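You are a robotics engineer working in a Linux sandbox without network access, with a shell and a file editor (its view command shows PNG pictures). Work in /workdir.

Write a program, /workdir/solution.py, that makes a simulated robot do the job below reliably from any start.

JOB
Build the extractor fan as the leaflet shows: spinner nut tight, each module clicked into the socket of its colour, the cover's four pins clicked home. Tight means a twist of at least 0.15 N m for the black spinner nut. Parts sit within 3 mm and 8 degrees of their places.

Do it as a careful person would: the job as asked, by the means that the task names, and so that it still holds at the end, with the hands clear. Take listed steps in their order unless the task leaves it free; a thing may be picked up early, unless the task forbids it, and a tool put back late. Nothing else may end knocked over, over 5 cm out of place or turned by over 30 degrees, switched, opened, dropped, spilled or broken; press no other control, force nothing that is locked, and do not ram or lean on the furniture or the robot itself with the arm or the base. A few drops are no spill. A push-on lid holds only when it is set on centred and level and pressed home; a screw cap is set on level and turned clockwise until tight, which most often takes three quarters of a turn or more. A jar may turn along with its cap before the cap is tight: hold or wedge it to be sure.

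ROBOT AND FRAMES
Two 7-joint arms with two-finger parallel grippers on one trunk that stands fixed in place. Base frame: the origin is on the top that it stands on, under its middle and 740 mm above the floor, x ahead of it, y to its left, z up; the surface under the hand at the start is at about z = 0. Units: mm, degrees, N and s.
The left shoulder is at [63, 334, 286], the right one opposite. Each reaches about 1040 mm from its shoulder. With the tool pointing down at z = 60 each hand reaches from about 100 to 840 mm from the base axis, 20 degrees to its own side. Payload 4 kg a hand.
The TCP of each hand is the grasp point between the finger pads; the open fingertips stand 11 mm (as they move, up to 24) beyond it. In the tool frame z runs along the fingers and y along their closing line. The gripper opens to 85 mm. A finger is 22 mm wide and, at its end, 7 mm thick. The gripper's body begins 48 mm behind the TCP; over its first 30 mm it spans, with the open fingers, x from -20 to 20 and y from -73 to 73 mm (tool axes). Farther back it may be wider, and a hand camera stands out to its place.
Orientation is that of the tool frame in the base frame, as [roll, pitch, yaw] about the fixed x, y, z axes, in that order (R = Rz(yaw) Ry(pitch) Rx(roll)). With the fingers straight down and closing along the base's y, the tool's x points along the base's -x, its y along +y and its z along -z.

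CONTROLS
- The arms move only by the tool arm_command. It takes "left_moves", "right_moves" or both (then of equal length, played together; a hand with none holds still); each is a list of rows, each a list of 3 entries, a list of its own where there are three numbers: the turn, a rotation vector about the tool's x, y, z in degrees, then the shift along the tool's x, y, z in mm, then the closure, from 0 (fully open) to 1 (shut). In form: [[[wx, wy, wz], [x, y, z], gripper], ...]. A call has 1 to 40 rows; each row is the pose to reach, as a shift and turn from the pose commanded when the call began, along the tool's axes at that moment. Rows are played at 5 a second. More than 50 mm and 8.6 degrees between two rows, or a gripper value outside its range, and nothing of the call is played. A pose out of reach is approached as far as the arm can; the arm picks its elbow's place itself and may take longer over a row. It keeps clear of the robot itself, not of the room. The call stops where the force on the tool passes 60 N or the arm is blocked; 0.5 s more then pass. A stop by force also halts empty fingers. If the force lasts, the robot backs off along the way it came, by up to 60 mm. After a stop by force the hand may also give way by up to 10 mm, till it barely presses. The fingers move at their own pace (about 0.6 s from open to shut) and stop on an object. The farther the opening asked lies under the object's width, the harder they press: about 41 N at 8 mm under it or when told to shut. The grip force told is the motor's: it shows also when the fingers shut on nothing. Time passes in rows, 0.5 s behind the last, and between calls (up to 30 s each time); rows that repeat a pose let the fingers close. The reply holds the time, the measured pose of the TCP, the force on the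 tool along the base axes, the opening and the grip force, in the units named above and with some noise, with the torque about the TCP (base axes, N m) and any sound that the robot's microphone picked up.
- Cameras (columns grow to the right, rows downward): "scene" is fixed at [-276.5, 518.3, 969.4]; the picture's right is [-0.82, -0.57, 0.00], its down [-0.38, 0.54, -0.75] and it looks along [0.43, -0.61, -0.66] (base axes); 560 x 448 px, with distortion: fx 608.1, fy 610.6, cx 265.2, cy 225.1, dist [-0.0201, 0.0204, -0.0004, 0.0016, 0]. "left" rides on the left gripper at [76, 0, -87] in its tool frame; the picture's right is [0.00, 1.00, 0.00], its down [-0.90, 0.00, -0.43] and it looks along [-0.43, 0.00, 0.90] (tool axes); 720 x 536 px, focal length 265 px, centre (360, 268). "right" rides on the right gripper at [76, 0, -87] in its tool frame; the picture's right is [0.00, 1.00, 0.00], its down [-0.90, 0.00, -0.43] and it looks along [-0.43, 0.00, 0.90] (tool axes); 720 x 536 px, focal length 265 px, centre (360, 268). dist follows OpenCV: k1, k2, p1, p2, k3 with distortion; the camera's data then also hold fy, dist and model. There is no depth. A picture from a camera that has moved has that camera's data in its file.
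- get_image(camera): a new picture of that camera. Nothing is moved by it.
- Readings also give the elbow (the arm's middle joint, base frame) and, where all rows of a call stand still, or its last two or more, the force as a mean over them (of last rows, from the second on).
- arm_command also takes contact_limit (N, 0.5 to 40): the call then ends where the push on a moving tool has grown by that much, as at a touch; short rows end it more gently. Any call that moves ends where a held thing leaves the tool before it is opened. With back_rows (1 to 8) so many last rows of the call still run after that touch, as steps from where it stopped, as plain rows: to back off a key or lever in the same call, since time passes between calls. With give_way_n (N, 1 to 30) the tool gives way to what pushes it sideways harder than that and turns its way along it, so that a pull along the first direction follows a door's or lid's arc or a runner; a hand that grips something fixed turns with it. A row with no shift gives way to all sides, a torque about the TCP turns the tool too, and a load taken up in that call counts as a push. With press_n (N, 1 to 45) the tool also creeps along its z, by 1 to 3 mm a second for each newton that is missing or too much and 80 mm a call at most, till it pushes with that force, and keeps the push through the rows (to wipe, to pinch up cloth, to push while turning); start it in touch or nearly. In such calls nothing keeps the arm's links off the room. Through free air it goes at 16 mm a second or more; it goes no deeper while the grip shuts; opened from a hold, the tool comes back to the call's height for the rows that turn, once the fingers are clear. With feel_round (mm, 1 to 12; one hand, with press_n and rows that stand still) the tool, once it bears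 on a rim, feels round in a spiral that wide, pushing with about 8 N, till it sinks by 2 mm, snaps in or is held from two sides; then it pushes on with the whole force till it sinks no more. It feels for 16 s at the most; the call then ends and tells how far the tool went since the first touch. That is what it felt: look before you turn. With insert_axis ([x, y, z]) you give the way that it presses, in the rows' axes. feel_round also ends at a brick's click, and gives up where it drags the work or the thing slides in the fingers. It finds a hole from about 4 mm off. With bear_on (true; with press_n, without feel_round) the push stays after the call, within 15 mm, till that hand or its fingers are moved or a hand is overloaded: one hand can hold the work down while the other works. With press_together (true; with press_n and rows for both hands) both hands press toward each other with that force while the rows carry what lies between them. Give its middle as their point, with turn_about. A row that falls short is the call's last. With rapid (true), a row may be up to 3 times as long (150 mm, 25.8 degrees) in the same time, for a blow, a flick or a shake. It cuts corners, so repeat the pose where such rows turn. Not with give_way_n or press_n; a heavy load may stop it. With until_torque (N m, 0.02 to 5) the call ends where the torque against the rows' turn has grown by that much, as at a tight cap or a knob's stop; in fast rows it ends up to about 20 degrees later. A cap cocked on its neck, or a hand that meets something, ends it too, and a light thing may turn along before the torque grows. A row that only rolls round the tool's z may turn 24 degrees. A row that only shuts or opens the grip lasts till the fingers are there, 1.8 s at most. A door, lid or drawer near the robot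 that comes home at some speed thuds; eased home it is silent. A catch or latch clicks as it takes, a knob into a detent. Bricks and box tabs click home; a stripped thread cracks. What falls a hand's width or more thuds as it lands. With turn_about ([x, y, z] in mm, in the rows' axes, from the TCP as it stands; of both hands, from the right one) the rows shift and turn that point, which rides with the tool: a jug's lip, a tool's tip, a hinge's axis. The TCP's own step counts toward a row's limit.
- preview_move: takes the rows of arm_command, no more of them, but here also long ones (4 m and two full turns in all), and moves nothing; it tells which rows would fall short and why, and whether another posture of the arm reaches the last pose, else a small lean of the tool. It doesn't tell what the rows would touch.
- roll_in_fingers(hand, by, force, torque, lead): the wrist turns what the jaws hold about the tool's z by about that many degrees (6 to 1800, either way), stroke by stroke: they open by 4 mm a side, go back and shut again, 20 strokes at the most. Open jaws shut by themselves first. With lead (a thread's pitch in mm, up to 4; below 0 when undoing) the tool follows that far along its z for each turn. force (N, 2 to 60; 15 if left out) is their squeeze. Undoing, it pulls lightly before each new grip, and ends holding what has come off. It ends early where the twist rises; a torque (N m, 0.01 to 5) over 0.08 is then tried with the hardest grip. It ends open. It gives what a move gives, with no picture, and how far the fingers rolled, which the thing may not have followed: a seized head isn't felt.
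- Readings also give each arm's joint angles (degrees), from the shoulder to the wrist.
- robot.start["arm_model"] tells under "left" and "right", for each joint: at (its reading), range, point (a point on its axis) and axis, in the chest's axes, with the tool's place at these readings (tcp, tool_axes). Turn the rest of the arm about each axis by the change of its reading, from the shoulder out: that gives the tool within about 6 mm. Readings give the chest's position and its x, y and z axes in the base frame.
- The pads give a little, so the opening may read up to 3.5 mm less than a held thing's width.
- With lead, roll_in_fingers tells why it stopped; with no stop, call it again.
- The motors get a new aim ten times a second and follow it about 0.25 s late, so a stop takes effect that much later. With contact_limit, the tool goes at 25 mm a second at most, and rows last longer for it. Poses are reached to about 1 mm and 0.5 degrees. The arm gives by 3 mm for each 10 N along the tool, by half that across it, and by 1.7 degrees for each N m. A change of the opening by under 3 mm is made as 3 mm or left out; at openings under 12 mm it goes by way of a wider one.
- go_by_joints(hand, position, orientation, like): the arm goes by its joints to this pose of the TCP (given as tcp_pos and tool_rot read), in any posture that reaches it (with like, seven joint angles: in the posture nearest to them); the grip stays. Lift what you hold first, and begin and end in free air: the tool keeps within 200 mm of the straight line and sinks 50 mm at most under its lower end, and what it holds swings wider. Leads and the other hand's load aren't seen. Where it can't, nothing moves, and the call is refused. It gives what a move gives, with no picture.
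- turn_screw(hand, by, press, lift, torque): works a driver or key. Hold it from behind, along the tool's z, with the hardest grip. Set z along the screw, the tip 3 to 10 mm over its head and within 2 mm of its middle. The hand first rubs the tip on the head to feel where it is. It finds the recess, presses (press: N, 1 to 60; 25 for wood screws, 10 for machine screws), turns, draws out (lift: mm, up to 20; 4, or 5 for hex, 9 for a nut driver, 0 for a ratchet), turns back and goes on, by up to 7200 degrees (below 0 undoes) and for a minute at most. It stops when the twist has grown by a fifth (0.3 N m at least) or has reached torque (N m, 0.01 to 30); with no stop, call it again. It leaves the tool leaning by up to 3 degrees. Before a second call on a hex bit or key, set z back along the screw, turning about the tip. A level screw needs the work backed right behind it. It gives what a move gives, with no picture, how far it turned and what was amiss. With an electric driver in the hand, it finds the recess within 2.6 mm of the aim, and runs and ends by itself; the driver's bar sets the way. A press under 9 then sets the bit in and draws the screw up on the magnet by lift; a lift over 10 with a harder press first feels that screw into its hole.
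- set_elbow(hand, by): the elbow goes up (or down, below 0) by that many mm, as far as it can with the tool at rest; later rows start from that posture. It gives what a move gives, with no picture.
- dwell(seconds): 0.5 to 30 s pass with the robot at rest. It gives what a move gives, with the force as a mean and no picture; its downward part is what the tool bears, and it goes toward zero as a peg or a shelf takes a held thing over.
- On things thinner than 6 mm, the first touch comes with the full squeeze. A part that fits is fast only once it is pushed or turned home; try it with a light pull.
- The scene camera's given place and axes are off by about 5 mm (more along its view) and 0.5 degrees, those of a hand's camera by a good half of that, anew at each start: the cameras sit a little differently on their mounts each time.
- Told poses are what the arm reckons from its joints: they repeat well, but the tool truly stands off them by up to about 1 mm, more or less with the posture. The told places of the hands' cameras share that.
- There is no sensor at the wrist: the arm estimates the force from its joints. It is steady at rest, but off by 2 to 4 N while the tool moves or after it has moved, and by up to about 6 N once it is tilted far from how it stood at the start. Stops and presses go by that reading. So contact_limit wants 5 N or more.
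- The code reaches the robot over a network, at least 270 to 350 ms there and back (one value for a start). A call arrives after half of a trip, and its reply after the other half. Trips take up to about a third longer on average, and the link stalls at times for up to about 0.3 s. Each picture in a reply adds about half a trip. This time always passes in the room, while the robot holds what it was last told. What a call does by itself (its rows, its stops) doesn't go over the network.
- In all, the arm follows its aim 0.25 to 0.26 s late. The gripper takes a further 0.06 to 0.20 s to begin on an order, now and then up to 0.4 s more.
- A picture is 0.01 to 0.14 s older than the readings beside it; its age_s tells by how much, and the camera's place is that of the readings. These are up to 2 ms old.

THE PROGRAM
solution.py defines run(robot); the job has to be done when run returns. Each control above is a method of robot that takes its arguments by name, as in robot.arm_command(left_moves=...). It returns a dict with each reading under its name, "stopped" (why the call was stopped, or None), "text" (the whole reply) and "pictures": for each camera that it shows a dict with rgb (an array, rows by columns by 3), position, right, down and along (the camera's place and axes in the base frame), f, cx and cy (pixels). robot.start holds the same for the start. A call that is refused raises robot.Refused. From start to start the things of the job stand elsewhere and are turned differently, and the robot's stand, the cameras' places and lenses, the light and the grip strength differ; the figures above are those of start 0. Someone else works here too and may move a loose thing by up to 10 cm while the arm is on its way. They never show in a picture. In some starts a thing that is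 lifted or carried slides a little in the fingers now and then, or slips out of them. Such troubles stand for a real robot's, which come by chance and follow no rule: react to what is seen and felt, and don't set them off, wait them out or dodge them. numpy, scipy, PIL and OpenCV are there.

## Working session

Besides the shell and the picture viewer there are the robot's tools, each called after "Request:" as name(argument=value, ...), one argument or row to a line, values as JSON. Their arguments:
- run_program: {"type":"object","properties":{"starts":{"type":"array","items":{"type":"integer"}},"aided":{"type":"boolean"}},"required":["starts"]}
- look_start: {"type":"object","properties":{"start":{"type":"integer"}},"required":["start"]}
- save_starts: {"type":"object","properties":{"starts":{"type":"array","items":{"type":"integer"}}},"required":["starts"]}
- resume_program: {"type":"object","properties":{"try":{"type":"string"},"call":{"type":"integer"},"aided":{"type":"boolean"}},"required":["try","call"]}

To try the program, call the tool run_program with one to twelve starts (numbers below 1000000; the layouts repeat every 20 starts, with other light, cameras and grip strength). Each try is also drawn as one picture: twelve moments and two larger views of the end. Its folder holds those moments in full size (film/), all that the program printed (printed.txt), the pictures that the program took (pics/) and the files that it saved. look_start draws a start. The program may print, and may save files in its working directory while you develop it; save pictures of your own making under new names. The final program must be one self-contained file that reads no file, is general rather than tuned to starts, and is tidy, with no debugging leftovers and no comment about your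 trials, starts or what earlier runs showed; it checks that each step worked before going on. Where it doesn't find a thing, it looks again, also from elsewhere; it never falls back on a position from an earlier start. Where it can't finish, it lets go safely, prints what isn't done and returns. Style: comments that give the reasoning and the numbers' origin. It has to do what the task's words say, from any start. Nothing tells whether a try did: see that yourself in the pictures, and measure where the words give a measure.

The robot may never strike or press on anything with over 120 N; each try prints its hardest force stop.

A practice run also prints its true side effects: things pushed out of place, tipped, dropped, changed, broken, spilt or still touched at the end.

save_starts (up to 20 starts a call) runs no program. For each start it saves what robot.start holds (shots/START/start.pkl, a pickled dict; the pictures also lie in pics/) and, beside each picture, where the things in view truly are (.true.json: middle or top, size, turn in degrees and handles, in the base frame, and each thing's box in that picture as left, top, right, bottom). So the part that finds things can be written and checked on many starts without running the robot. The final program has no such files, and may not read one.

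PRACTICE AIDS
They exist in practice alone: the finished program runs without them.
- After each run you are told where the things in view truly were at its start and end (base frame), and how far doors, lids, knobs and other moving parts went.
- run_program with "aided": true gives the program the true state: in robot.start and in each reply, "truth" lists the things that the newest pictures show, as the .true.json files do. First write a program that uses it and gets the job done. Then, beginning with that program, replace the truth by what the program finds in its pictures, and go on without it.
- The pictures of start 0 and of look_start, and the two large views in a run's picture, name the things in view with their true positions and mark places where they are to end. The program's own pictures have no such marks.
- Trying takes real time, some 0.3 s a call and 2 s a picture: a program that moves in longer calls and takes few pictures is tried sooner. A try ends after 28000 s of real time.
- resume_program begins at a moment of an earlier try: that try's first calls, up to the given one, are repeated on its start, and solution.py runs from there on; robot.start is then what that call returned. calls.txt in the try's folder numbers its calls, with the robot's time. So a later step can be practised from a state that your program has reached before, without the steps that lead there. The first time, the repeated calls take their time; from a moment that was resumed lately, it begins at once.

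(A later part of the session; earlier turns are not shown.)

Request:
run_program(
  starts=[88,89,90,91,92,93,94,95,96,97,98,99],
  aided=true,
)

```text
start 88: the program ran to its end; ended at 620 s after 303 calls; force stops 0; side effects: none; picture: runs/045_start88/film.png
truly, at the start (base frame, mm): fan motor middle [415.0, -10.0, 42.0], turned -90.0 degrees; fan impeller middle [227.0, 60.0, 21.0], turned -90.0 degrees; louvred fan cover middle [331.0, -420.0, 38.0], turned -90.0 degrees; black spinner nut middle [415.0, -90.0, 17.0], turned -90.0 degrees; blue timer module middle [195.0, -28.0, 22.0], turned -90.0 degrees; green humidity module middle [195.0, -84.0, 22.0], turned -90.0 degrees; orange terminal module middle [245.0, -28.0, 22.0], turned -90.0 degrees; red fuse module middle [245.0, -84.0, 22.0], turned -90.0 degrees; grey push pin middle [201.0, -355.0, 25.0], turned -90.0 degrees; grey push pin middle [201.0, -400.0, 25.0], turned -90.0 degrees; grey push pin middle [201.0, -445.0, 25.0], turned -90.0 degrees; grey push pin middle [201.0, -490.0, 25.0], turned -90.0 degrees; yellow t-shirt middle [445.0, -669.0, 39.0], its own corners (two of the hem, then the upper outer ends) [[440.0, -750.0, 6.0], [422.0, -674.0, 5.0], [543.0, -653.0, 5.0], [372.0, -730.0, 7.0]], the middle of its top edge [498.0, -577.0, 6.0], 17% lying open; shallow washing basket middle [455.0, -678.0, 43.0], turned -90.0 degrees; extractor fan leaflet middle [577.0, -164.0, 133.0], turned -92.0 degrees; fan housing middle [265.0, -210.0, 49.0], turned -90.0 degrees
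truly, at the end (base frame, mm): fan motor middle [415.0, -10.0, 42.0], turned -90.0 degrees; fan impeller middle [227.0, 60.0, 21.0], turned -90.0 degrees; louvred fan cover middle [265.0, -211.0, 79.0], turned -90.0 degrees; black spinner nut middle [415.0, -90.0, 17.0], turned -90.0 degrees; blue timer module middle [195.0, -28.0, 22.0], turned -90.0 degrees; green humidity module middle [195.0, -84.0, 22.0], turned -90.0 degrees; orange terminal module middle [245.0, -28.0, 22.0], turned -90.0 degrees; red fuse module middle [245.0, -84.0, 22.0], turned -90.0 degrees; grey push pin middle [331.0, -211.0, 90.0], turned -81.0 degrees; grey push pin middle [199.0, -211.0, 90.0], turned -42.0 degrees; grey push pin middle [265.0, -277.0, 90.0], turned -43.0 degrees; grey push pin middle [265.0, -145.0, 90.0], turned 2.0 degrees; fan housing middle [265.0, -211.0, 49.0], turned -90.0 degrees; brown work board middle [314.0, -210.0, 25.0], turned -90.0 degrees; yellow t-shirt middle [445.0, -669.0, 39.0], its own corners (two of the hem, then the upper outer ends) [[440.0, -750.0, 6.0], [422.0, -674.0, 5.0], [543.0, -653.0, 5.0], [372.0, -730.0, 7.0]], the middle of its top edge [498.0, -577.0, 6.0], 17% lying open; shallow washing basket middle [455.0, -678.0, 43.0], turned -90.0 degrees
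[0] plan B
[42] cover: the cover is no longer where it was seen
[76] drop pin 1 at [ 331. -211.  168.]
[77] pin 1: the pin 1 slipped out of the fingers
[142] drop pin 2 at [ 201. -491.  146.]
[143] pin 2: the pin 2 slipped out of the fingers
[198] drop pin 3 at [ 202. -348.  169.]
[199] pin 3: the pin 3 slipped out of the fingers
[249] drop pin 4 at [ 200. -450.   78.]
[250] pin 4: the pin 4 slipped out of the fingers
[299] real 981 cpu 42 fitted 5

start 89: the program ran to its end; ended at 1272 s after 555 calls; force stops 0; side effects: fan cover is still touched; picture: runs/045_start89/film.png
truly, at the start (base frame, mm): fan motor middle [415.0, -10.0, 42.0], turned -90.0 degrees; fan impeller middle [227.0, 60.0, 21.0], turned -90.0 degrees; louvred fan cover middle [331.0, -420.0, 38.0], turned -90.0 degrees; black spinner nut middle [415.0, -90.0, 17.0], turned -90.0 degrees; blue timer module middle [195.0, -28.0, 22.0], turned -90.0 degrees; green humidity module middle [195.0, -84.0, 22.0], turned -90.0 degrees; orange terminal module middle [245.0, -28.0, 22.0], turned -90.0 degrees; red fuse module middle [245.0, -84.0, 22.0], turned -90.0 degrees; grey push pin middle [201.0, -355.0, 25.0], turned -90.0 degrees; grey push pin middle [201.0, -400.0, 25.0], turned -90.0 degrees; grey push pin middle [201.0, -445.0, 25.0], turned -90.0 degrees; grey push pin middle [201.0, -490.0, 25.0], turned -90.0 degrees; extractor fan leaflet middle [586.0, -180.0, 133.0], turned -89.0 degrees; yellow t-shirt middle [436.0, -657.0, 39.0], its own corners (two of the hem, then the upper outer ends) [[430.0, -737.0, 6.0], [413.0, -661.0, 5.0], [534.0, -641.0, 5.0], [362.0, -717.0, 7.0]], the middle of its top edge [489.0, -565.0, 6.0], 17% lying open; shallow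 washing basket middle [445.0, -666.0, 43.0], turned -90.0 degrees; fan housing middle [265.0, -210.0, 49.0], turned -90.0 degrees
truly, at the end (base frame, mm): fan motor middle [415.0, -10.0, 42.0], turned -90.0 degrees; fan impeller middle [227.0, 60.0, 21.0], turned -90.0 degrees; louvred fan cover middle [266.0, -208.0, 79.0], turned -90.0 degrees; black spinner nut middle [415.0, -90.0, 17.0], turned -90.0 degrees; blue timer module middle [195.0, -28.0, 22.0], turned -90.0 degrees; green humidity module middle [195.0, -84.0, 22.0], turned -90.0 degrees; orange terminal module middle [245.0, -28.0, 22.0], turned -90.0 degrees; red fuse module middle [245.0, -84.0, 22.0], turned -90.0 degrees; grey push pin middle [254.0, -301.0, 23.0], turned 12.0 degrees; grey push pin middle [332.0, -209.0, 90.0], turned -20.0 degrees; grey push pin middle [200.0, -209.0, 90.0], turned 29.0 degrees; grey push pin middle [265.0, -143.0, 90.0], turned -34.0 degrees; fan housing middle [266.0, -209.0, 49.0], turned -90.0 degrees; brown work board middle [315.0, -210.0, 25.0], turned -90.0 degrees; folded green t-shirt middle [456.0, 265.0, 40.0], turned -89.0 degrees; folded blue t-shirt middle [454.0, 257.0, 19.0], turned -91.0 degrees
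[0] plan B
[68] drop pin 1 at [ 203. -396.   79.]
[69] pin 1: the pin 1 slipped out of the fingers
[133] drop pin 2 at [ 202. -491.  146.]
[134] pin 2: the pin 2 slipped out of the fingers
[191] drop pin 3 at [ 206. -449.  146.]
[192] pin 3: the pin 3 slipped out of the fingers
[251] drop pin 4 at [ 266. -275.  169.]
[252] pin 4: the pin 4 slipped out of the fingers
[302] pin 4: the right hand met something on its way down
[325] pin 4: the right hand met something on its way down
[351] pin 4: the right hand met something on its way down
[374] pin 4: the right hand met something on its way down
[399] pin 4: the right hand met something on its way down
[424] pin 4: the right hand met something on its way down
[455] pin 4: the right hand met something on its way down
[478] pin 4: the right hand met something on its way down
[503] pin 4: the right hand met something on its way down
[528] pin 4: the right hand met something on its way down
[551] pin 4: the right hand met something on its way down
[551] pin 4: FAILED
[551] real 1835 cpu 137 fitted 4

start 90: the program ran to its end; ended at 623 s after 267 calls; force stops 0; side effects: fan pin0 is still touched; picture: runs/045_start90/film.png
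truly, at the start (base frame, mm): fan motor middle [415.0, -10.0, 42.0], turned -90.0 degrees; fan impeller middle [227.0, 60.0, 21.0], turned -90.0 degrees; louvred fan cover middle [331.0, -420.0, 38.0], turned -90.0 degrees; black spinner nut middle [415.0, -90.0, 17.0], turned -90.0 degrees; blue timer module middle [195.0, -28.0, 22.0], turned -90.0 degrees; green humidity module middle [195.0, -84.0, 22.0], turned -90.0 degrees; orange terminal module middle [245.0, -28.0, 22.0], turned -90.0 degrees; red fuse module middle [245.0, -84.0, 22.0], turned -90.0 degrees; grey push pin middle [201.0, -355.0, 25.0], turned -90.0 degrees; grey push pin middle [201.0, -400.0, 25.0], turned -90.0 degrees; grey push pin middle [201.0, -445.0, 25.0], turned -90.0 degrees; grey push pin middle [201.0, -490.0, 25.0], turned -90.0 degrees; yellow t-shirt middle [444.0, -668.0, 39.0], its own corners (two of the hem, then the upper outer ends) [[439.0, -749.0, 6.0], [422.0, -673.0, 5.0], [543.0, -653.0, 5.0], [371.0, -728.0, 7.0]], the middle of its top edge [498.0, -576.0, 6.0], 17% lying open; shallow washing basket middle [454.0, -677.0, 43.0], turned -90.0 degrees; extractor fan leaflet middle [586.0, -235.0, 133.0], turned -93.0 degrees; folded green t-shirt middle [456.0, 265.0, 40.0], turned -89.0 degrees
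truly, at the end (base frame, mm): fan motor middle [415.0, -10.0, 42.0], turned -90.0 degrees; fan impeller middle [227.0, 60.0, 21.0], turned -90.0 degrees; louvred fan cover middle [266.0, -211.0, 79.0], turned -90.0 degrees; black spinner nut middle [415.0, -90.0, 17.0], turned -90.0 degrees; blue timer module middle [195.0, -28.0, 22.0], turned -90.0 degrees; green humidity module middle [195.0, -84.0, 22.0], turned -90.0 degrees; grey push pin middle [200.0, -211.0, 118.0], turned -42.0 degrees; grey push pin middle [331.0, -211.0, 90.0], turned -118.0 degrees; grey push pin middle [266.0, -145.0, 90.0], turned -11.0 degrees; grey push pin middle [201.0, -490.0, 25.0], turned -90.0 degrees; fan housing middle [265.0, -211.0, 49.0], turned -90.0 degrees; brown work board middle [315.0, -210.0, 25.0], turned -90.0 degrees; yellow t-shirt middle [444.0, -668.0, 39.0], its own corners (two of the hem, then the upper outer ends) [[439.0, -749.0, 6.0], [422.0, -673.0, 5.0], [543.0, -653.0, 5.0], [371.0, -728.0, 7.0]], the middle of its top edge [498.0, -576.0, 6.0], 17% lying open; shallow washing basket middle [454.0, -677.0, 43.0], turned -90.0 degrees; extractor fan leaflet middle [586.0, -235.0, 133.0], turned -93.0 degrees
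[0] plan B
[63] drop pin 1 at [ 228. -358.  169.]
[64] pin 1: the pin 1 slipped out of the fingers
[88] pin 1: the pin 1 has to be turned over first
[117] pin 1: the right hand did not arrive: it fell short
[145] pin 1: the right hand did not arrive: it fell short
[208] drop pin 2 at [ 239. -283.  168.]
[209] pin 2: the pin 2 slipped out of the fingers
[254] drop pin 3 at [ 201. -354.  199.]
[264] lambda>
    ok=self.persist(part.name,lambda attempt:self.fit_part(part,attempt%2==0))
                                             ~~~~~~~~~~~~~^^^^^^^^^^^^^^^^^^^
  File "solution.py", line 1585, in _fit_part
    _CUR.append(part.name.split()[0]);return _fp(self,part,*a)
                                             ~~~^^^^^^^^^^^^^^
  File "solution.py", line 1430, in fit_part
    hand = None if part.clicked else self.bring(part, afresh)
                                     ~~~~~~~~~~^^^^^^^^^^^^^^
  File "solution.py", line 1418, in bring
    self.set_in(hand)
    ~~~~~~~~~~~^^^^^^
  File "solution.py", line 1274, in set_in
    self.check_load(hand, view)
    ~~~~~~~~~~~~~~~^^^^^^^^^^^^
  File "solution.py", line 1246, in check_load
    twist = 0 if not part.period else 5 if part.round else 1
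                     ^^^^^^^^^^^
AttributeError: 'NoneType' object has no attribute 'period'

[264] real 959 cpu 52 fitted 3

start 91: the program ran to its end; ended at 788 s after 288 calls; force stops 0; side effects: none; picture: runs/045_start91/film.png
truly, at the start (base frame, mm): fan motor middle [415.0, -10.0, 42.0], turned -90.0 degrees; fan impeller middle [227.0, 60.0, 21.0], turned -90.0 degrees; louvred fan cover middle [331.0, -420.0, 38.0], turned -90.0 degrees; black spinner nut middle [415.0, -90.0, 17.0], turned -90.0 degrees; blue timer module middle [195.0, -28.0, 22.0], turned -90.0 degrees; green humidity module middle [195.0, -84.0, 22.0], turned -90.0 degrees; orange terminal module middle [245.0, -28.0, 22.0], turned -90.0 degrees; red fuse module middle [245.0, -84.0, 22.0], turned -90.0 degrees; grey push pin middle [201.0, -355.0, 25.0], turned -90.0 degrees; grey push pin middle [201.0, -400.0, 25.0], turned -90.0 degrees; grey push pin middle [201.0, -445.0, 25.0], turned -90.0 degrees; grey push pin middle [201.0, -490.0, 25.0], turned -90.0 degrees; extractor fan leaflet middle [585.0, -136.0, 133.0], turned -89.0 degrees; yellow t-shirt middle [410.0, -669.0, 39.0], its own corners (two of the hem, then the upper outer ends) [[407.0, -750.0, 6.0], [388.0, -674.0, 5.0], [509.0, -651.0, 5.0], [338.0, -730.0, 7.0]], the middle of its top edge [462.0, -576.0, 6.0], 17% lying open; shallow washing basket middle [420.0, -677.0, 43.0], turned -89.0 degrees; fan housing middle [265.0, -210.0, 49.0], turned -90.0 degrees
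truly, at the end (base frame, mm): fan motor middle [266.0, -209.0, 46.0], turned -94.0 degrees; fan impeller middle [266.0, -209.0, 57.0], turned -94.0 degrees; louvred fan cover middle [267.0, -209.0, 79.0], turned -95.0 degrees; black spinner nut middle [266.0, -209.0, 77.0], turned 137.0 degrees; blue timer module middle [196.0, -28.0, 22.0], turned -90.0 degrees; green humidity module middle [196.0, -84.0, 22.0], turned -90.0 degrees; orange terminal module middle [246.0, -28.0, 22.0], turned -90.0 degrees; red fuse module middle [246.0, -84.0, 22.0], turned -90.0 degrees; grey push pin middle [201.0, -355.0, 25.0], turned -90.0 degrees; grey push pin middle [201.0, -400.0, 25.0], turned -90.0 degrees; grey push pin middle [201.0, -445.0, 25.0], turned -90.0 degrees; grey push pin middle [201.0, -490.0, 25.0], turned -90.0 degrees; fan housing middle [266.0, -209.0, 49.0], turned -95.0 degrees; brown work board middle [316.0, -210.0, 25.0], turned -90.0 degrees; folded green t-shirt middle [456.0, 265.0, 40.0], turned -89.0 degrees; folded blue t-shirt middle [454.0, 257.0, 19.0], turned -91.0 degrees
[0] plan C
[42] drop motor at [415.  -9.  92.]
[43] motor: the motor slipped out of the fingers
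[92] drop impeller at [228.  60.  69.]
[93] impeller: the impeller slipped out of the fingers
[136] drop nut at [ 322. -166.  149.]
[137] nut: the nut slipped out of the fingers
[232] drop cover at [ 309. -351.  192.]
[233] cover: the cover slipped out of the fingers
[284] real 1397 cpu 39 fitted 4

start 92: the program ran to its end; ended at 840 s after 401 calls; force stops 0; side effects: none; picture: runs/045_start92/film.png
truly, at the start (base frame, mm): fan motor middle [415.0, -10.0, 42.0], turned -90.0 degrees; fan impeller middle [227.0, 60.0, 21.0], turned -90.0 degrees; louvred fan cover middle [331.0, -420.0, 38.0], turned -90.0 degrees; black spinner nut middle [415.0, -90.0, 17.0], turned -90.0 degrees; blue timer module middle [195.0, -28.0, 22.0], turned -90.0 degrees; green humidity module middle [195.0, -84.0, 22.0], turned -90.0 degrees; orange terminal module middle [245.0, -28.0, 22.0], turned -90.0 degrees; red fuse module middle [245.0, -84.0, 22.0], turned -90.0 degrees; grey push pin middle [201.0, -355.0, 25.0], turned -90.0 degrees; grey push pin middle [201.0, -400.0, 25.0], turned -90.0 degrees; grey push pin middle [201.0, -445.0, 25.0], turned -90.0 degrees; grey push pin middle [201.0, -490.0, 25.0], turned -90.0 degrees; yellow t-shirt middle [458.0, -657.0, 39.0], its own corners (two of the hem, then the upper outer ends) [[452.0, -738.0, 6.0], [435.0, -662.0, 5.0], [556.0, -642.0, 5.0], [384.0, -717.0, 7.0]], the middle of its top edge [511.0, -565.0, 6.0], 17% lying open; extractor fan leaflet middle [592.0, -141.0, 133.0], turned -92.0 degrees; shallow washing basket middle [468.0, -666.0, 43.0], turned -90.0 degrees; fan housing middle [265.0, -210.0, 49.0], turned -90.0 degrees
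truly, at the end (base frame, mm): fan motor middle [266.0, -211.0, 46.0], turned -90.0 degrees; fan impeller middle [266.0, -211.0, 58.0], turned -87.0 degrees; louvred fan cover middle [331.0, -420.0, 38.0], turned -90.0 degrees; black spinner nut middle [415.0, -90.0, 17.0], turned -90.0 degrees; blue timer module middle [323.0, -155.0, 66.0], turned -89.0 degrees; green humidity module middle [323.0, -267.0, 67.0], turned -89.0 degrees; orange terminal module middle [207.0, -155.0, 66.0], turned 89.0 degrees; red fuse module middle [207.0, -267.0, 66.0], turned 89.0 degrees; grey push pin middle [201.0, -355.0, 25.0], turned -90.0 degrees; grey push pin middle [201.0, -400.0, 25.0], turned -90.0 degrees; grey push pin middle [201.0, -445.0, 25.0], turned -90.0 degrees; grey push pin middle [201.0, -490.0, 25.0], turned -90.0 degrees; fan housing middle [265.0, -211.0, 49.0], turned -90.0 degrees; brown work board middle [315.0, -210.0, 25.0], turned -90.0 degrees; extractor fan leaflet middle [592.0, -141.0, 133.0], turned -92.0 degrees; yellow t-shirt middle [458.0, -657.0, 39.0], its own corners (two of the hem, then the upper outer ends) [[452.0, -738.0, 6.0], [435.0, -662.0, 5.0], [556.0, -642.0, 5.0], [384.0, -717.0, 7.0]], the middle of its top edge [511.0, -565.0, 6.0], 17% lying open
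[0] plan A
[92] drop red module at [244. -84. 160.]
[93] red module: the red module slipped out of the fingers
[123] red module: the red module has to be turned over first
[151] red module: the red module has to be turned over first
[215] drop green module at [ 209. -104.  160.]
[216] green module: the green module slipped out of the fingers
[277] drop orange module at [ 207. -155.  100.]
[278] orange module: the orange module slipped out of the fingers
[312] orange module: the orange module has to be turned over first
[368] drop blue module at [ 322. -156.  103.]
[369] blue module: the blue module slipped out of the fingers
[397] real 1211 cpu 44 fitted 6

start 93: the program ran to its end; ended at 693 s after 317 calls; force stops 0; side effects: fan pin2 is still touched; picture: runs/045_start93/film.png
truly, at the start (base frame, mm): fan motor middle [415.0, -10.0, 42.0], turned -90.0 degrees; fan impeller middle [227.0, 60.0, 21.0], turned -90.0 degrees; louvred fan cover middle [331.0, -420.0, 38.0], turned -90.0 degrees; black spinner nut middle [415.0, -90.0, 17.0], turned -90.0 degrees; blue timer module middle [195.0, -28.0, 22.0], turned -90.0 degrees; green humidity module middle [195.0, -84.0, 22.0], turned -90.0 degrees; orange terminal module middle [245.0, -28.0, 22.0], turned -90.0 degrees; red fuse module middle [245.0, -84.0, 22.0], turned -90.0 degrees; grey push pin middle [201.0, -355.0, 25.0], turned -90.0 degrees; grey push pin middle [201.0, -400.0, 25.0], turned -90.0 degrees; grey push pin middle [201.0, -445.0, 25.0], turned -90.0 degrees; grey push pin middle [201.0, -490.0, 25.0], turned -90.0 degrees; extractor fan leaflet middle [594.0, -214.0, 133.0], turned -91.0 degrees; yellow t-shirt middle [418.0, -660.0, 39.0], its own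 corners (two of the hem, then the upper outer ends) [[410.0, -741.0, 6.0], [395.0, -664.0, 5.0], [517.0, -648.0, 5.0], [343.0, -718.0, 7.0]], the middle of its top edge [475.0, -570.0, 6.0], 17% lying open; shallow washing basket middle [428.0, -669.0, 43.0], turned -92.0 degrees; folded green t-shirt middle [456.0, 265.0, 40.0], turned -89.0 degrees
truly, at the end (base frame, mm): fan motor middle [415.0, -10.0, 42.0], turned -90.0 degrees; fan impeller middle [227.0, 60.0, 21.0], turned -90.0 degrees; louvred fan cover middle [265.0, -209.0, 79.0], turned -90.0 degrees; black spinner nut middle [415.0, -90.0, 17.0], turned -90.0 degrees; blue timer module middle [195.0, -28.0, 22.0], turned -90.0 degrees; green humidity module middle [195.0, -84.0, 22.0], turned -90.0 degrees; orange terminal module middle [245.0, -28.0, 22.0], turned -90.0 degrees; red fuse module middle [245.0, -84.0, 22.0], turned -90.0 degrees; grey push pin middle [201.0, -355.0, 25.0], turned -90.0 degrees; grey push pin middle [332.0, -210.0, 90.0], turned -24.0 degrees; grey push pin middle [213.0, -394.0, 133.0], turned -160.0 degrees; grey push pin middle [201.0, -490.0, 25.0], turned -90.0 degrees; fan housing middle [266.0, -210.0, 49.0], turned -90.0 degrees; brown work board middle [315.0, -210.0, 25.0], turned -90.0 degrees; folded green t-shirt middle [456.0, 265.0, 40.0], turned -89.0 degrees; folded blue t-shirt middle [454.0, 257.0, 19.0], turned -91.0 degrees
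[0] plan B
[41] cover: the cover is no longer where it was seen
[79] drop pin 1 at [ 204. -396.  146.]
[80] pin 1: the pin 1 slipped out of the fingers
[147] drop pin 2 at [ 222. -354.  169.]
[148] pin 2: the pin 2 slipped out of the fingers
[159] pin 2: the right hand did not arrive: it fell short
[183] pin 2: the right hand did not arrive: stopped in row 8 (right hand): the arm was blocked (arm near the robot's body); the commanded pose is now the measured one
[192] pin 2: the pin 2 cannot be seen from enough sides
[205] pin 2: the right hand did not arrive: it fell short
[218] pin 2: the right hand did not arrive: it fell short
[238] pin 2: the housing was not found
[257] pin 2: the right hand did not arrive: it fell short
[275] pin 2: the right hand did not arrive: it fell short
[291] pin 2: the right hand did not arrive: it fell short
[313] pin 2: the pin 2 has to be turned over first
[315] pin 2: the right hand did not arrive: it fell short
[315] pin 2: FAILED
[315] real 993 cpu 66 fitted 2

start 94: the program ran to its end; ended at 581 s after 285 calls; force stops 0; side effects: none; picture: runs/045_start94/film.png
truly, at the start (base frame, mm): fan motor middle [415.0, -10.0, 42.0], turned -90.0 degrees; fan impeller middle [227.0, 60.0, 21.0], turned -90.0 degrees; louvred fan cover middle [331.0, -420.0, 38.0], turned -90.0 degrees; black spinner nut middle [415.0, -90.0, 17.0], turned -90.0 degrees; blue timer module middle [195.0, -28.0, 22.0], turned -90.0 degrees; green humidity module middle [195.0, -84.0, 22.0], turned -90.0 degrees; orange terminal module middle [245.0, -28.0, 22.0], turned -90.0 degrees; red fuse module middle [245.0, -84.0, 22.0], turned -90.0 degrees; grey push pin middle [201.0, -355.0, 25.0], turned -90.0 degrees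; grey push pin middle [201.0, -400.0, 25.0], turned -90.0 degrees; grey push pin middle [201.0, -445.0, 25.0], turned -90.0 degrees; grey push pin middle [201.0, -490.0, 25.0], turned -90.0 degrees; yellow t-shirt middle [394.0, -656.0, 39.0], its own corners (two of the hem, then the upper outer ends) [[389.0, -736.0, 6.0], [371.0, -660.0, 5.0], [493.0, -639.0, 5.0], [321.0, -716.0, 7.0]], the middle of its top edge [447.0, -563.0, 6.0], 17% lying open; shallow washing basket middle [404.0, -664.0, 43.0], turned -90.0 degrees; extractor fan leaflet middle [592.0, -149.0, 133.0], turned -89.0 degrees; fan housing middle [265.0, -210.0, 49.0], turned -90.0 degrees
truly, at the end (base frame, mm): fan motor middle [266.0, -211.0, 46.0], turned -89.0 degrees; fan impeller middle [266.0, -211.0, 58.0], turned -87.0 degrees; louvred fan cover middle [331.0, -420.0, 38.0], turned -90.0 degrees; black spinner nut middle [415.0, -90.0, 17.0], turned -90.0 degrees; blue timer module middle [324.0, -155.0, 66.0], turned -90.0 degrees; green humidity module middle [323.0, -267.0, 66.0], turned -91.0 degrees; orange terminal module middle [208.0, -155.0, 66.0], turned -91.0 degrees; red fuse module middle [207.0, -267.0, 66.0], turned -90.0 degrees; grey push pin middle [201.0, -355.0, 25.0], turned -90.0 degrees; grey push pin middle [201.0, -400.0, 25.0], turned -90.0 degrees; grey push pin middle [201.0, -445.0, 25.0], turned -90.0 degrees; grey push pin middle [201.0, -490.0, 25.0], turned -90.0 degrees; fan housing middle [266.0, -211.0, 49.0], turned -90.0 degrees; brown work board middle [315.0, -210.0, 25.0], turned -90.0 degrees; yellow t-shirt middle [394.0, -656.0, 39.0], its own corners (two of the hem, then the upper outer ends) [[389.0, -736.0, 6.0], [371.0, -660.0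, 5.0], [493.0, -639.0, 5.0], [321.0, -716.0, 7.0]], the middle of its top edge [447.0, -563.0, 6.0], 17% lying open; shallow washing basket middle [404.0, -664.0, 43.0], turned -90.0 degrees
[0] plan A
[88] drop red module at [ 207. -267.  103.]
[89] red module: the red module slipped out of the fingers
[121] drop green module at [ 267. -185.  160.]
[122] green module: the green module slipped out of the fingers
[175] drop orange module at [245. -28.  67.]
[176] orange module: the orange module slipped out of the fingers
[233] drop blue module at [ 323. -155.  104.]
[234] blue module: the blue module slipped out of the fingers
[281] real 905 cpu 38 fitted 6

start 95: the program ran to its end; ended at 688 s after 339 calls; force stops 0; side effects: none; picture: runs/045_start95/film.png
truly, at the start (base frame, mm): fan motor middle [415.0, -10.0, 42.0], turned -90.0 degrees; fan impeller middle [227.0, 60.0, 21.0], turned -90.0 degrees; louvred fan cover middle [331.0, -420.0, 38.0], turned -90.0 degrees; black spinner nut middle [415.0, -90.0, 17.0], turned -90.0 degrees; blue timer module middle [195.0, -28.0, 22.0], turned -90.0 degrees; green humidity module middle [195.0, -84.0, 22.0], turned -90.0 degrees; orange terminal module middle [245.0, -28.0, 22.0], turned -90.0 degrees; red fuse module middle [245.0, -84.0, 22.0], turned -90.0 degrees; grey push pin middle [201.0, -355.0, 25.0], turned -90.0 degrees; grey push pin middle [201.0, -400.0, 25.0], turned -90.0 degrees; grey push pin middle [201.0, -445.0, 25.0], turned -90.0 degrees; grey push pin middle [201.0, -490.0, 25.0], turned -90.0 degrees; extractor fan leaflet middle [589.0, -223.0, 133.0], turned -93.0 degrees; yellow t-shirt middle [454.0, -662.0, 39.0], its own corners (two of the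 hem, then the upper outer ends) [[448.0, -743.0, 6.0], [431.0, -666.0, 5.0], [553.0, -647.0, 5.0], [380.0, -722.0, 7.0]], the middle of its top edge [508.0, -570.0, 6.0], 17% lying open; shallow washing basket middle [464.0, -671.0, 43.0], turned -91.0 degrees; folded green t-shirt middle [456.0, 265.0, 40.0], turned -89.0 degrees
truly, at the end (base frame, mm): fan motor middle [266.0, -212.0, 46.0], turned -90.0 degrees; fan impeller middle [266.0, -212.0, 58.0], turned -88.0 degrees; louvred fan cover middle [331.0, -420.0, 38.0], turned -90.0 degrees; black spinner nut middle [415.0, -90.0, 17.0], turned -90.0 degrees; blue timer module middle [324.0, -155.0, 66.0], turned -89.0 degrees; green humidity module middle [324.0, -267.0, 66.0], turned -90.0 degrees; orange terminal module middle [208.0, -155.0, 67.0], turned 90.0 degrees; red fuse module middle [208.0, -267.0, 66.0], turned -90.0 degrees; grey push pin middle [201.0, -355.0, 25.0], turned -90.0 degrees; grey push pin middle [201.0, -400.0, 25.0], turned -90.0 degrees; grey push pin middle [201.0, -445.0, 25.0], turned -90.0 degrees; grey push pin middle [201.0, -490.0, 25.0], turned -90.0 degrees; fan housing middle [266.0, -211.0, 49.0], turned -90.0 degrees; brown work board middle [315.0, -210.0, 25.0], turned -90.0 degrees; yellow t-shirt middle [454.0, -662.0, 39.0], its own corners (two of the hem, then the upper outer ends) [[448.0, -743.0, 6.0], [431.0, -666.0, 5.0], [553.0, -647.0, 5.0], [380.0, -722.0, 7.0]], the middle of its top edge [508.0, -570.0, 6.0], 17% lying open; extractor fan leaflet middle [589.0, -223.0, 133.0], turned -93.0 degrees
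[0] plan A
[77] drop red module at [ 208. -265.  160.]
[78] red module: the red module slipped out of the fingers
[130] drop green module at [196. -83. 160.]
[131] green module: the green module slipped out of the fingers
[190] drop orange module at [ 207. -155.  101.]
[191] orange module: the orange module slipped out of the fingers
[220] orange module: the orange module has to be turned over first
[289] drop blue module at [212. -43. 160.]
[290] blue module: the blue module slipped out of the fingers
[335] real 1053 cpu 37 fitted 6

start 96: the program ran to its end; ended at 657 s after 311 calls; force stops 0; side effects: none; picture: runs/045_start96/film.png
truly, at the start (base frame, mm): fan motor middle [415.0, -10.0, 42.0], turned -90.0 degrees; fan impeller middle [227.0, 60.0, 21.0], turned -90.0 degrees; louvred fan cover middle [331.0, -420.0, 38.0], turned -90.0 degrees; black spinner nut middle [415.0, -90.0, 17.0], turned -90.0 degrees; blue timer module middle [195.0, -28.0, 22.0], turned -90.0 degrees; green humidity module middle [195.0, -84.0, 22.0], turned -90.0 degrees; orange terminal module middle [245.0, -28.0, 22.0], turned -90.0 degrees; red fuse module middle [245.0, -84.0, 22.0], turned -90.0 degrees; grey push pin middle [201.0, -355.0, 25.0], turned -90.0 degrees; grey push pin middle [201.0, -400.0, 25.0], turned -90.0 degrees; grey push pin middle [201.0, -445.0, 25.0], turned -90.0 degrees; grey push pin middle [201.0, -490.0, 25.0], turned -90.0 degrees; extractor fan leaflet middle [585.0, -107.0, 133.0], turned -90.0 degrees; yellow t-shirt middle [426.0, -658.0, 39.0], its own corners (two of the hem, then the upper outer ends) [[421.0, -739.0, 6.0], [403.0, -663.0, 5.0], [524.0, -642.0, 5.0], [353.0, -719.0, 7.0]], the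 middle of its top edge [479.0, -566.0, 6.0], 17% lying open; shallow washing basket middle [436.0, -667.0, 43.0], turned -90.0 degrees; fan housing middle [265.0, -210.0, 49.0], turned -90.0 degrees
truly, at the end (base frame, mm): fan motor middle [266.0, -212.0, 46.0], turned -91.0 degrees; fan impeller middle [266.0, -212.0, 58.0], turned -88.0 degrees; louvred fan cover middle [331.0, -420.0, 38.0], turned -90.0 degrees; black spinner nut middle [415.0, -91.0, 17.0], turned -90.0 degrees; blue timer module middle [325.0, -156.0, 66.0], turned -90.0 degrees; green humidity module middle [323.0, -268.0, 66.0], turned -91.0 degrees; orange terminal module middle [209.0, -154.0, 66.0], turned -90.0 degrees; red fuse module middle [207.0, -266.0, 66.0], turned -91.0 degrees; grey push pin middle [201.0, -355.0, 25.0], turned -90.0 degrees; grey push pin middle [201.0, -400.0, 25.0], turned -90.0 degrees; grey push pin middle [201.0, -445.0, 25.0], turned -90.0 degrees; grey push pin middle [201.0, -490.0, 25.0], turned -90.0 degrees; fan housing middle [266.0, -211.0, 49.0], turned -91.0 degrees; brown work board middle [315.0, -211.0, 25.0], turned -90.0 degrees; yellow t-shirt middle [426.0, -658.0, 39.0], its own corners (two of the hem, then the upper outer ends) [[421.0, -739.0, 6.0], [403.0, -663.0, 5.0], [524.0, -642.0, 5.0], [353.0, -719.0, 7.0]], the middle of its top edge [479.0, -566.0, 6.0], 17% lying open; extractor fan leaflet middle [585.0, -107.0, 133.0], turned -90.0 degrees
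[0] plan A
[58] impeller: the impeller slipped out of the fingers
[101] drop red module at [ 209. -267.  104.]
[102] red module: the red module slipped out of the fingers
[140] drop green module at [ 267. -185.  160.]
[141] green module: the green module slipped out of the fingers
[201] drop orange module at [245. -27. 137.]
[202] orange module: the orange module slipped out of the fingers
[258] drop blue module at [211. -42. 160.]
[259] blue module: the blue module slipped out of the fingers
[307] real 1028 cpu 44 fitted 6

start 97: the program ran to its end; ended at 855 s after 337 calls; force stops 0; side effects: fan cover is still touched; picture: runs/045_start97/film.png
truly, at the start (base frame, mm): fan motor middle [415.0, -10.0, 42.0], turned -90.0 degrees; fan impeller middle [227.0, 60.0, 21.0], turned -90.0 degrees; louvred fan cover middle [331.0, -420.0, 38.0], turned -90.0 degrees; black spinner nut middle [415.0, -90.0, 17.0], turned -90.0 degrees; blue timer module middle [195.0, -28.0, 22.0], turned -90.0 degrees; green humidity module middle [195.0, -84.0, 22.0], turned -90.0 degrees; orange terminal module middle [245.0, -28.0, 22.0], turned -90.0 degrees; red fuse module middle [245.0, -84.0, 22.0], turned -90.0 degrees; grey push pin middle [201.0, -355.0, 25.0], turned -90.0 degrees; grey push pin middle [201.0, -400.0, 25.0], turned -90.0 degrees; grey push pin middle [201.0, -445.0, 25.0], turned -90.0 degrees; grey push pin middle [201.0, -490.0, 25.0], turned -90.0 degrees; yellow t-shirt middle [413.0, -657.0, 39.0], its own corners (two of the hem, then the upper outer ends) [[405.0, -737.0, 6.0], [390.0, -661.0, 5.0], [511.0, -643.0, 5.0], [337.0, -715.0, 7.0]], the middle of its top edge [468.0, -566.0, 6.0], 17% lying open;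 shallow washing basket middle [422.0, -666.0, 43.0], turned -92.0 degrees; extractor fan leaflet middle [593.0, -203.0, 133.0], turned -91.0 degrees; folded green t-shirt middle [456.0, 265.0, 40.0], turned -89.0 degrees
truly, at the end (base frame, mm): fan motor middle [415.0, -10.0, 42.0], turned -90.0 degrees; fan impeller middle [227.0, 60.0, 21.0], turned -90.0 degrees; louvred fan cover middle [266.0, -210.0, 79.0], turned -90.0 degrees; black spinner nut middle [415.0, -90.0, 17.0], turned -90.0 degrees; blue timer module middle [195.0, -28.0, 22.0], turned -90.0 degrees; green humidity module middle [195.0, -84.0, 22.0], turned -90.0 degrees; orange terminal module middle [245.0, -28.0, 22.0], turned -90.0 degrees; red fuse module middle [245.0, -84.0, 22.0], turned -90.0 degrees; grey push pin middle [201.0, -355.0, 25.0], turned -90.0 degrees; grey push pin middle [201.0, -400.0, 25.0], turned -90.0 degrees; grey push pin middle [288.0, -309.0, 18.0], turned -35.0 degrees; grey push pin middle [201.0, -490.0, 25.0], turned -90.0 degrees; fan housing middle [265.0, -210.0, 49.0], turned -90.0 degrees; brown work board middle [315.0, -210.0, 25.0], turned -90.0 degrees; folded green t-shirt middle [456.0, 265.0, 40.0], turned -89.0 degrees; folded blue t-shirt middle [454.0, 257.0, 19.0], turned -91.0 degrees
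[0] plan B
[60] drop pin 1 at [ 253. -360.  170.]
[61] pin 1: the pin 1 slipped out of the fingers
[75] pin 1: the right hand did not arrive: it fell short
[103] pin 1: the right hand did not arrive: it fell short
[138] pin 1: the right hand did not arrive: it fell short
[163] pin 1: the right hand did not arrive: it fell short
[190] pin 1: the right hand met something on its way down
[214] pin 1: the right hand did not arrive: it fell short
[242] pin 1: the right hand met something on its way down
[265] pin 1: the right hand met something on its way down
[291] pin 1: the right hand did not arrive: it fell short
[317] pin 1: the right hand met something on its way down
[336] pin 1: the right hand met something on its way down
[336] pin 1: FAILED
[336] real 1050 cpu 115 fitted 1

start 98: the program ran to its end; ended at 933 s after 336 calls; force stops 0; side effects: none; picture: runs/045_start98/film.png
truly, at the start (base frame, mm): fan motor middle [415.0, -10.0, 42.0], turned -90.0 degrees; fan impeller middle [227.0, 60.0, 21.0], turned -90.0 degrees; louvred fan cover middle [331.0, -420.0, 38.0], turned -90.0 degrees; black spinner nut middle [415.0, -90.0, 17.0], turned -90.0 degrees; blue timer module middle [195.0, -28.0, 22.0], turned -90.0 degrees; green humidity module middle [195.0, -84.0, 22.0], turned -90.0 degrees; orange terminal module middle [245.0, -28.0, 22.0], turned -90.0 degrees; red fuse module middle [245.0, -84.0, 22.0], turned -90.0 degrees; grey push pin middle [201.0, -355.0, 25.0], turned -90.0 degrees; grey push pin middle [201.0, -400.0, 25.0], turned -90.0 degrees; grey push pin middle [201.0, -445.0, 25.0], turned -90.0 degrees; grey push pin middle [201.0, -490.0, 25.0], turned -90.0 degrees; yellow t-shirt middle [406.0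, -655.0, 39.0], its own corners (two of the hem, then the upper outer ends) [[403.0, -736.0, 6.0], [383.0, -660.0, 5.0], [504.0, -636.0, 5.0], [334.0, -718.0, 7.0]], the middle of its top edge [456.0, -562.0, 6.0], 17% lying open; shallow washing basket middle [416.0, -664.0, 43.0], turned -89.0 degrees; extractor fan leaflet middle [598.0, -167.0, 133.0], turned -88.0 degrees; fan housing middle [265.0, -210.0, 49.0], turned -90.0 degrees
truly, at the end (base frame, mm): fan motor middle [267.0, -211.0, 46.0], turned -92.0 degrees; fan impeller middle [267.0, -211.0, 57.0], turned -155.0 degrees; louvred fan cover middle [267.0, -212.0, 79.0], turned -92.0 degrees; black spinner nut middle [267.0, -211.0, 77.0], turned -126.0 degrees; blue timer module middle [196.0, -28.0, 22.0], turned -90.0 degrees; green humidity module middle [195.0, -85.0, 22.0], turned -89.0 degrees; orange terminal module middle [249.0, -27.0, 22.0], turned -95.0 degrees; red fuse module middle [246.0, -86.0, 22.0], turned -89.0 degrees; grey push pin middle [202.0, -355.0, 25.0], turned -90.0 degrees; grey push pin middle [202.0, -400.0, 25.0], turned -90.0 degrees; grey push pin middle [202.0, -445.0, 25.0], turned -90.0 degrees; grey push pin middle [202.0, -490.0, 25.0], turned -90.0 degrees; fan housing middle [267.0, -211.0, 49.0], turned -92.0 degrees; brown work board middle [316.0, -210.0, 25.0], turned -90.0 degrees; folded green t-shirt middle [456.0, 265.0, 40.0], turned -89.0 degrees; folded blue t-shirt middle [454.0, 257.0, 19.0], turned -91.0 degrees
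[0] plan C
[48] drop motor at [415. -10.  92.]
[49] motor: the motor slipped out of the fingers
[101] drop impeller at [249. -88. 162.]
[102] impeller: the impeller slipped out of the fingers
[155] drop nut at [ 266. -212.  151.]
[156] nut: the nut slipped out of the fingers
[279] drop cover at [ 332. -420.  192.]
[280] cover: the cover slipped out of the fingers
[332] real 1957 cpu 39 fitted 4

start 99: the program ran to its end; ended at 1576 s after 652 calls; force stops 0; side effects: none; picture: runs/045_start99/film.png
truly, at the start (base frame, mm): fan motor middle [415.0, -10.0, 42.0], turned -90.0 degrees; fan impeller middle [227.0, 60.0, 21.0], turned -90.0 degrees; louvred fan cover middle [331.0, -420.0, 38.0], turned -90.0 degrees; black spinner nut middle [415.0, -90.0, 17.0], turned -90.0 degrees; blue timer module middle [195.0, -28.0, 22.0], turned -90.0 degrees; green humidity module middle [195.0, -84.0, 22.0], turned -90.0 degrees; orange terminal module middle [245.0, -28.0, 22.0], turned -90.0 degrees; red fuse module middle [245.0, -84.0, 22.0], turned -90.0 degrees; grey push pin middle [201.0, -355.0, 25.0], turned -90.0 degrees; grey push pin middle [201.0, -400.0, 25.0], turned -90.0 degrees; grey push pin middle [201.0, -445.0, 25.0], turned -90.0 degrees; grey push pin middle [201.0, -490.0, 25.0], turned -90.0 degrees; yellow t-shirt middle [411.0, -657.0, 39.0], its own corners (two of the hem, then the upper outer ends) [[408.0, -738.0, 6.0], [388.0, -662.0, 5.0], [508.0, -638.0, 5.0], [339.0, -719.0, 7.0]], the middle of its top edge [461.0, -563.0, 6.0], 17% lying open; shallow washing basket middle [421.0, -665.0, 43.0], turned -89.0 degrees; extractor fan leaflet middle [594.0, -166.0, 133.0], turned -89.0 degrees; fan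 housing middle [265.0, -210.0, 49.0], turned -90.0 degrees
truly, at the end (base frame, mm): fan motor middle [415.0, -9.0, 42.0], turned -90.0 degrees; fan impeller middle [227.0, 62.0, 21.0], turned -90.0 degrees; louvred fan cover middle [266.0, -207.0, 79.0], turned -88.0 degrees; black spinner nut middle [415.0, -89.0, 17.0], turned -90.0 degrees; blue timer module middle [195.0, -26.0, 22.0], turned -90.0 degrees; green humidity module middle [195.0, -82.0, 22.0], turned -90.0 degrees; orange terminal module middle [245.0, -26.0, 22.0], turned -90.0 degrees; red fuse module middle [245.0, -82.0, 22.0], turned -90.0 degrees; grey push pin middle [331.0, -206.0, 90.0], turned 81.0 degrees; grey push pin middle [200.0, -398.0, 25.0], turned -90.0 degrees; grey push pin middle [316.0, -219.0, 101.0], turned 98.0 degrees; grey push pin middle [200.0, -488.0, 25.0], turned -90.0 degrees; extractor fan leaflet middle [594.0, -166.0, 133.0], turned -89.0 degrees; brown work board middle [314.0, -208.0, 25.0], turned -90.0 degrees; folded green t-shirt middle [456.0, 265.0, 40.0], turned -89.0 degrees; fan housing middle [265.0, -208.0, 49.0], turned -88.0 degrees
[0] plan B
[62] drop pin 1 at [ 330. -210.  170.]
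[63] pin 1: the pin 1 slipped out of the fingers
[89] pin 1: the pin 1 has to be turned over first
[116] pin 1: the fingers met something over the pin 1
[142] pin 1: the right hand did not arrive: it fell short
[175] pin 1: the right hand did not arrive: it fell short
[221] pin 1: the pin 1 has to be turned over first
[224] pin 1: the pin 1 slipped out of the fingers
[253] pin 1: the pin 1 has to be turned over first
[277] pin 1: the right hand did not arrive: it fell short
[330] drop pin 2 at [ 250. -211.  170.]
[331] pin 2: the pin 2 slipped out of the fingers
[417] pin 2: the pin 2 was not found
[592] pin 2: the pin 2 cannot be seen from enough sides
[600] pin 2: the pin 2 cannot be seen from enough sides
[608] pin 2: the pin 2 cannot be seen from enough sides
[614] pin 2: the pin 2 cannot be seen from enough sides
[620] pin 2: the pin 2 cannot be seen from enough sides
[626] pin 2: the pin 2 cannot be seen from enough sides
[632] pin 2: the pin 2 cannot be seen from enough sides
[638] pin 2: the pin 2 cannot be seen from enough sides
[644] pin 2: the pin 2 cannot be seen from enough sides
[650] pin 2: the pin 2 cannot be seen from enough sides
[650] pin 2: FAILED
[650] real 2043 cpu 225 fitted 2
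```

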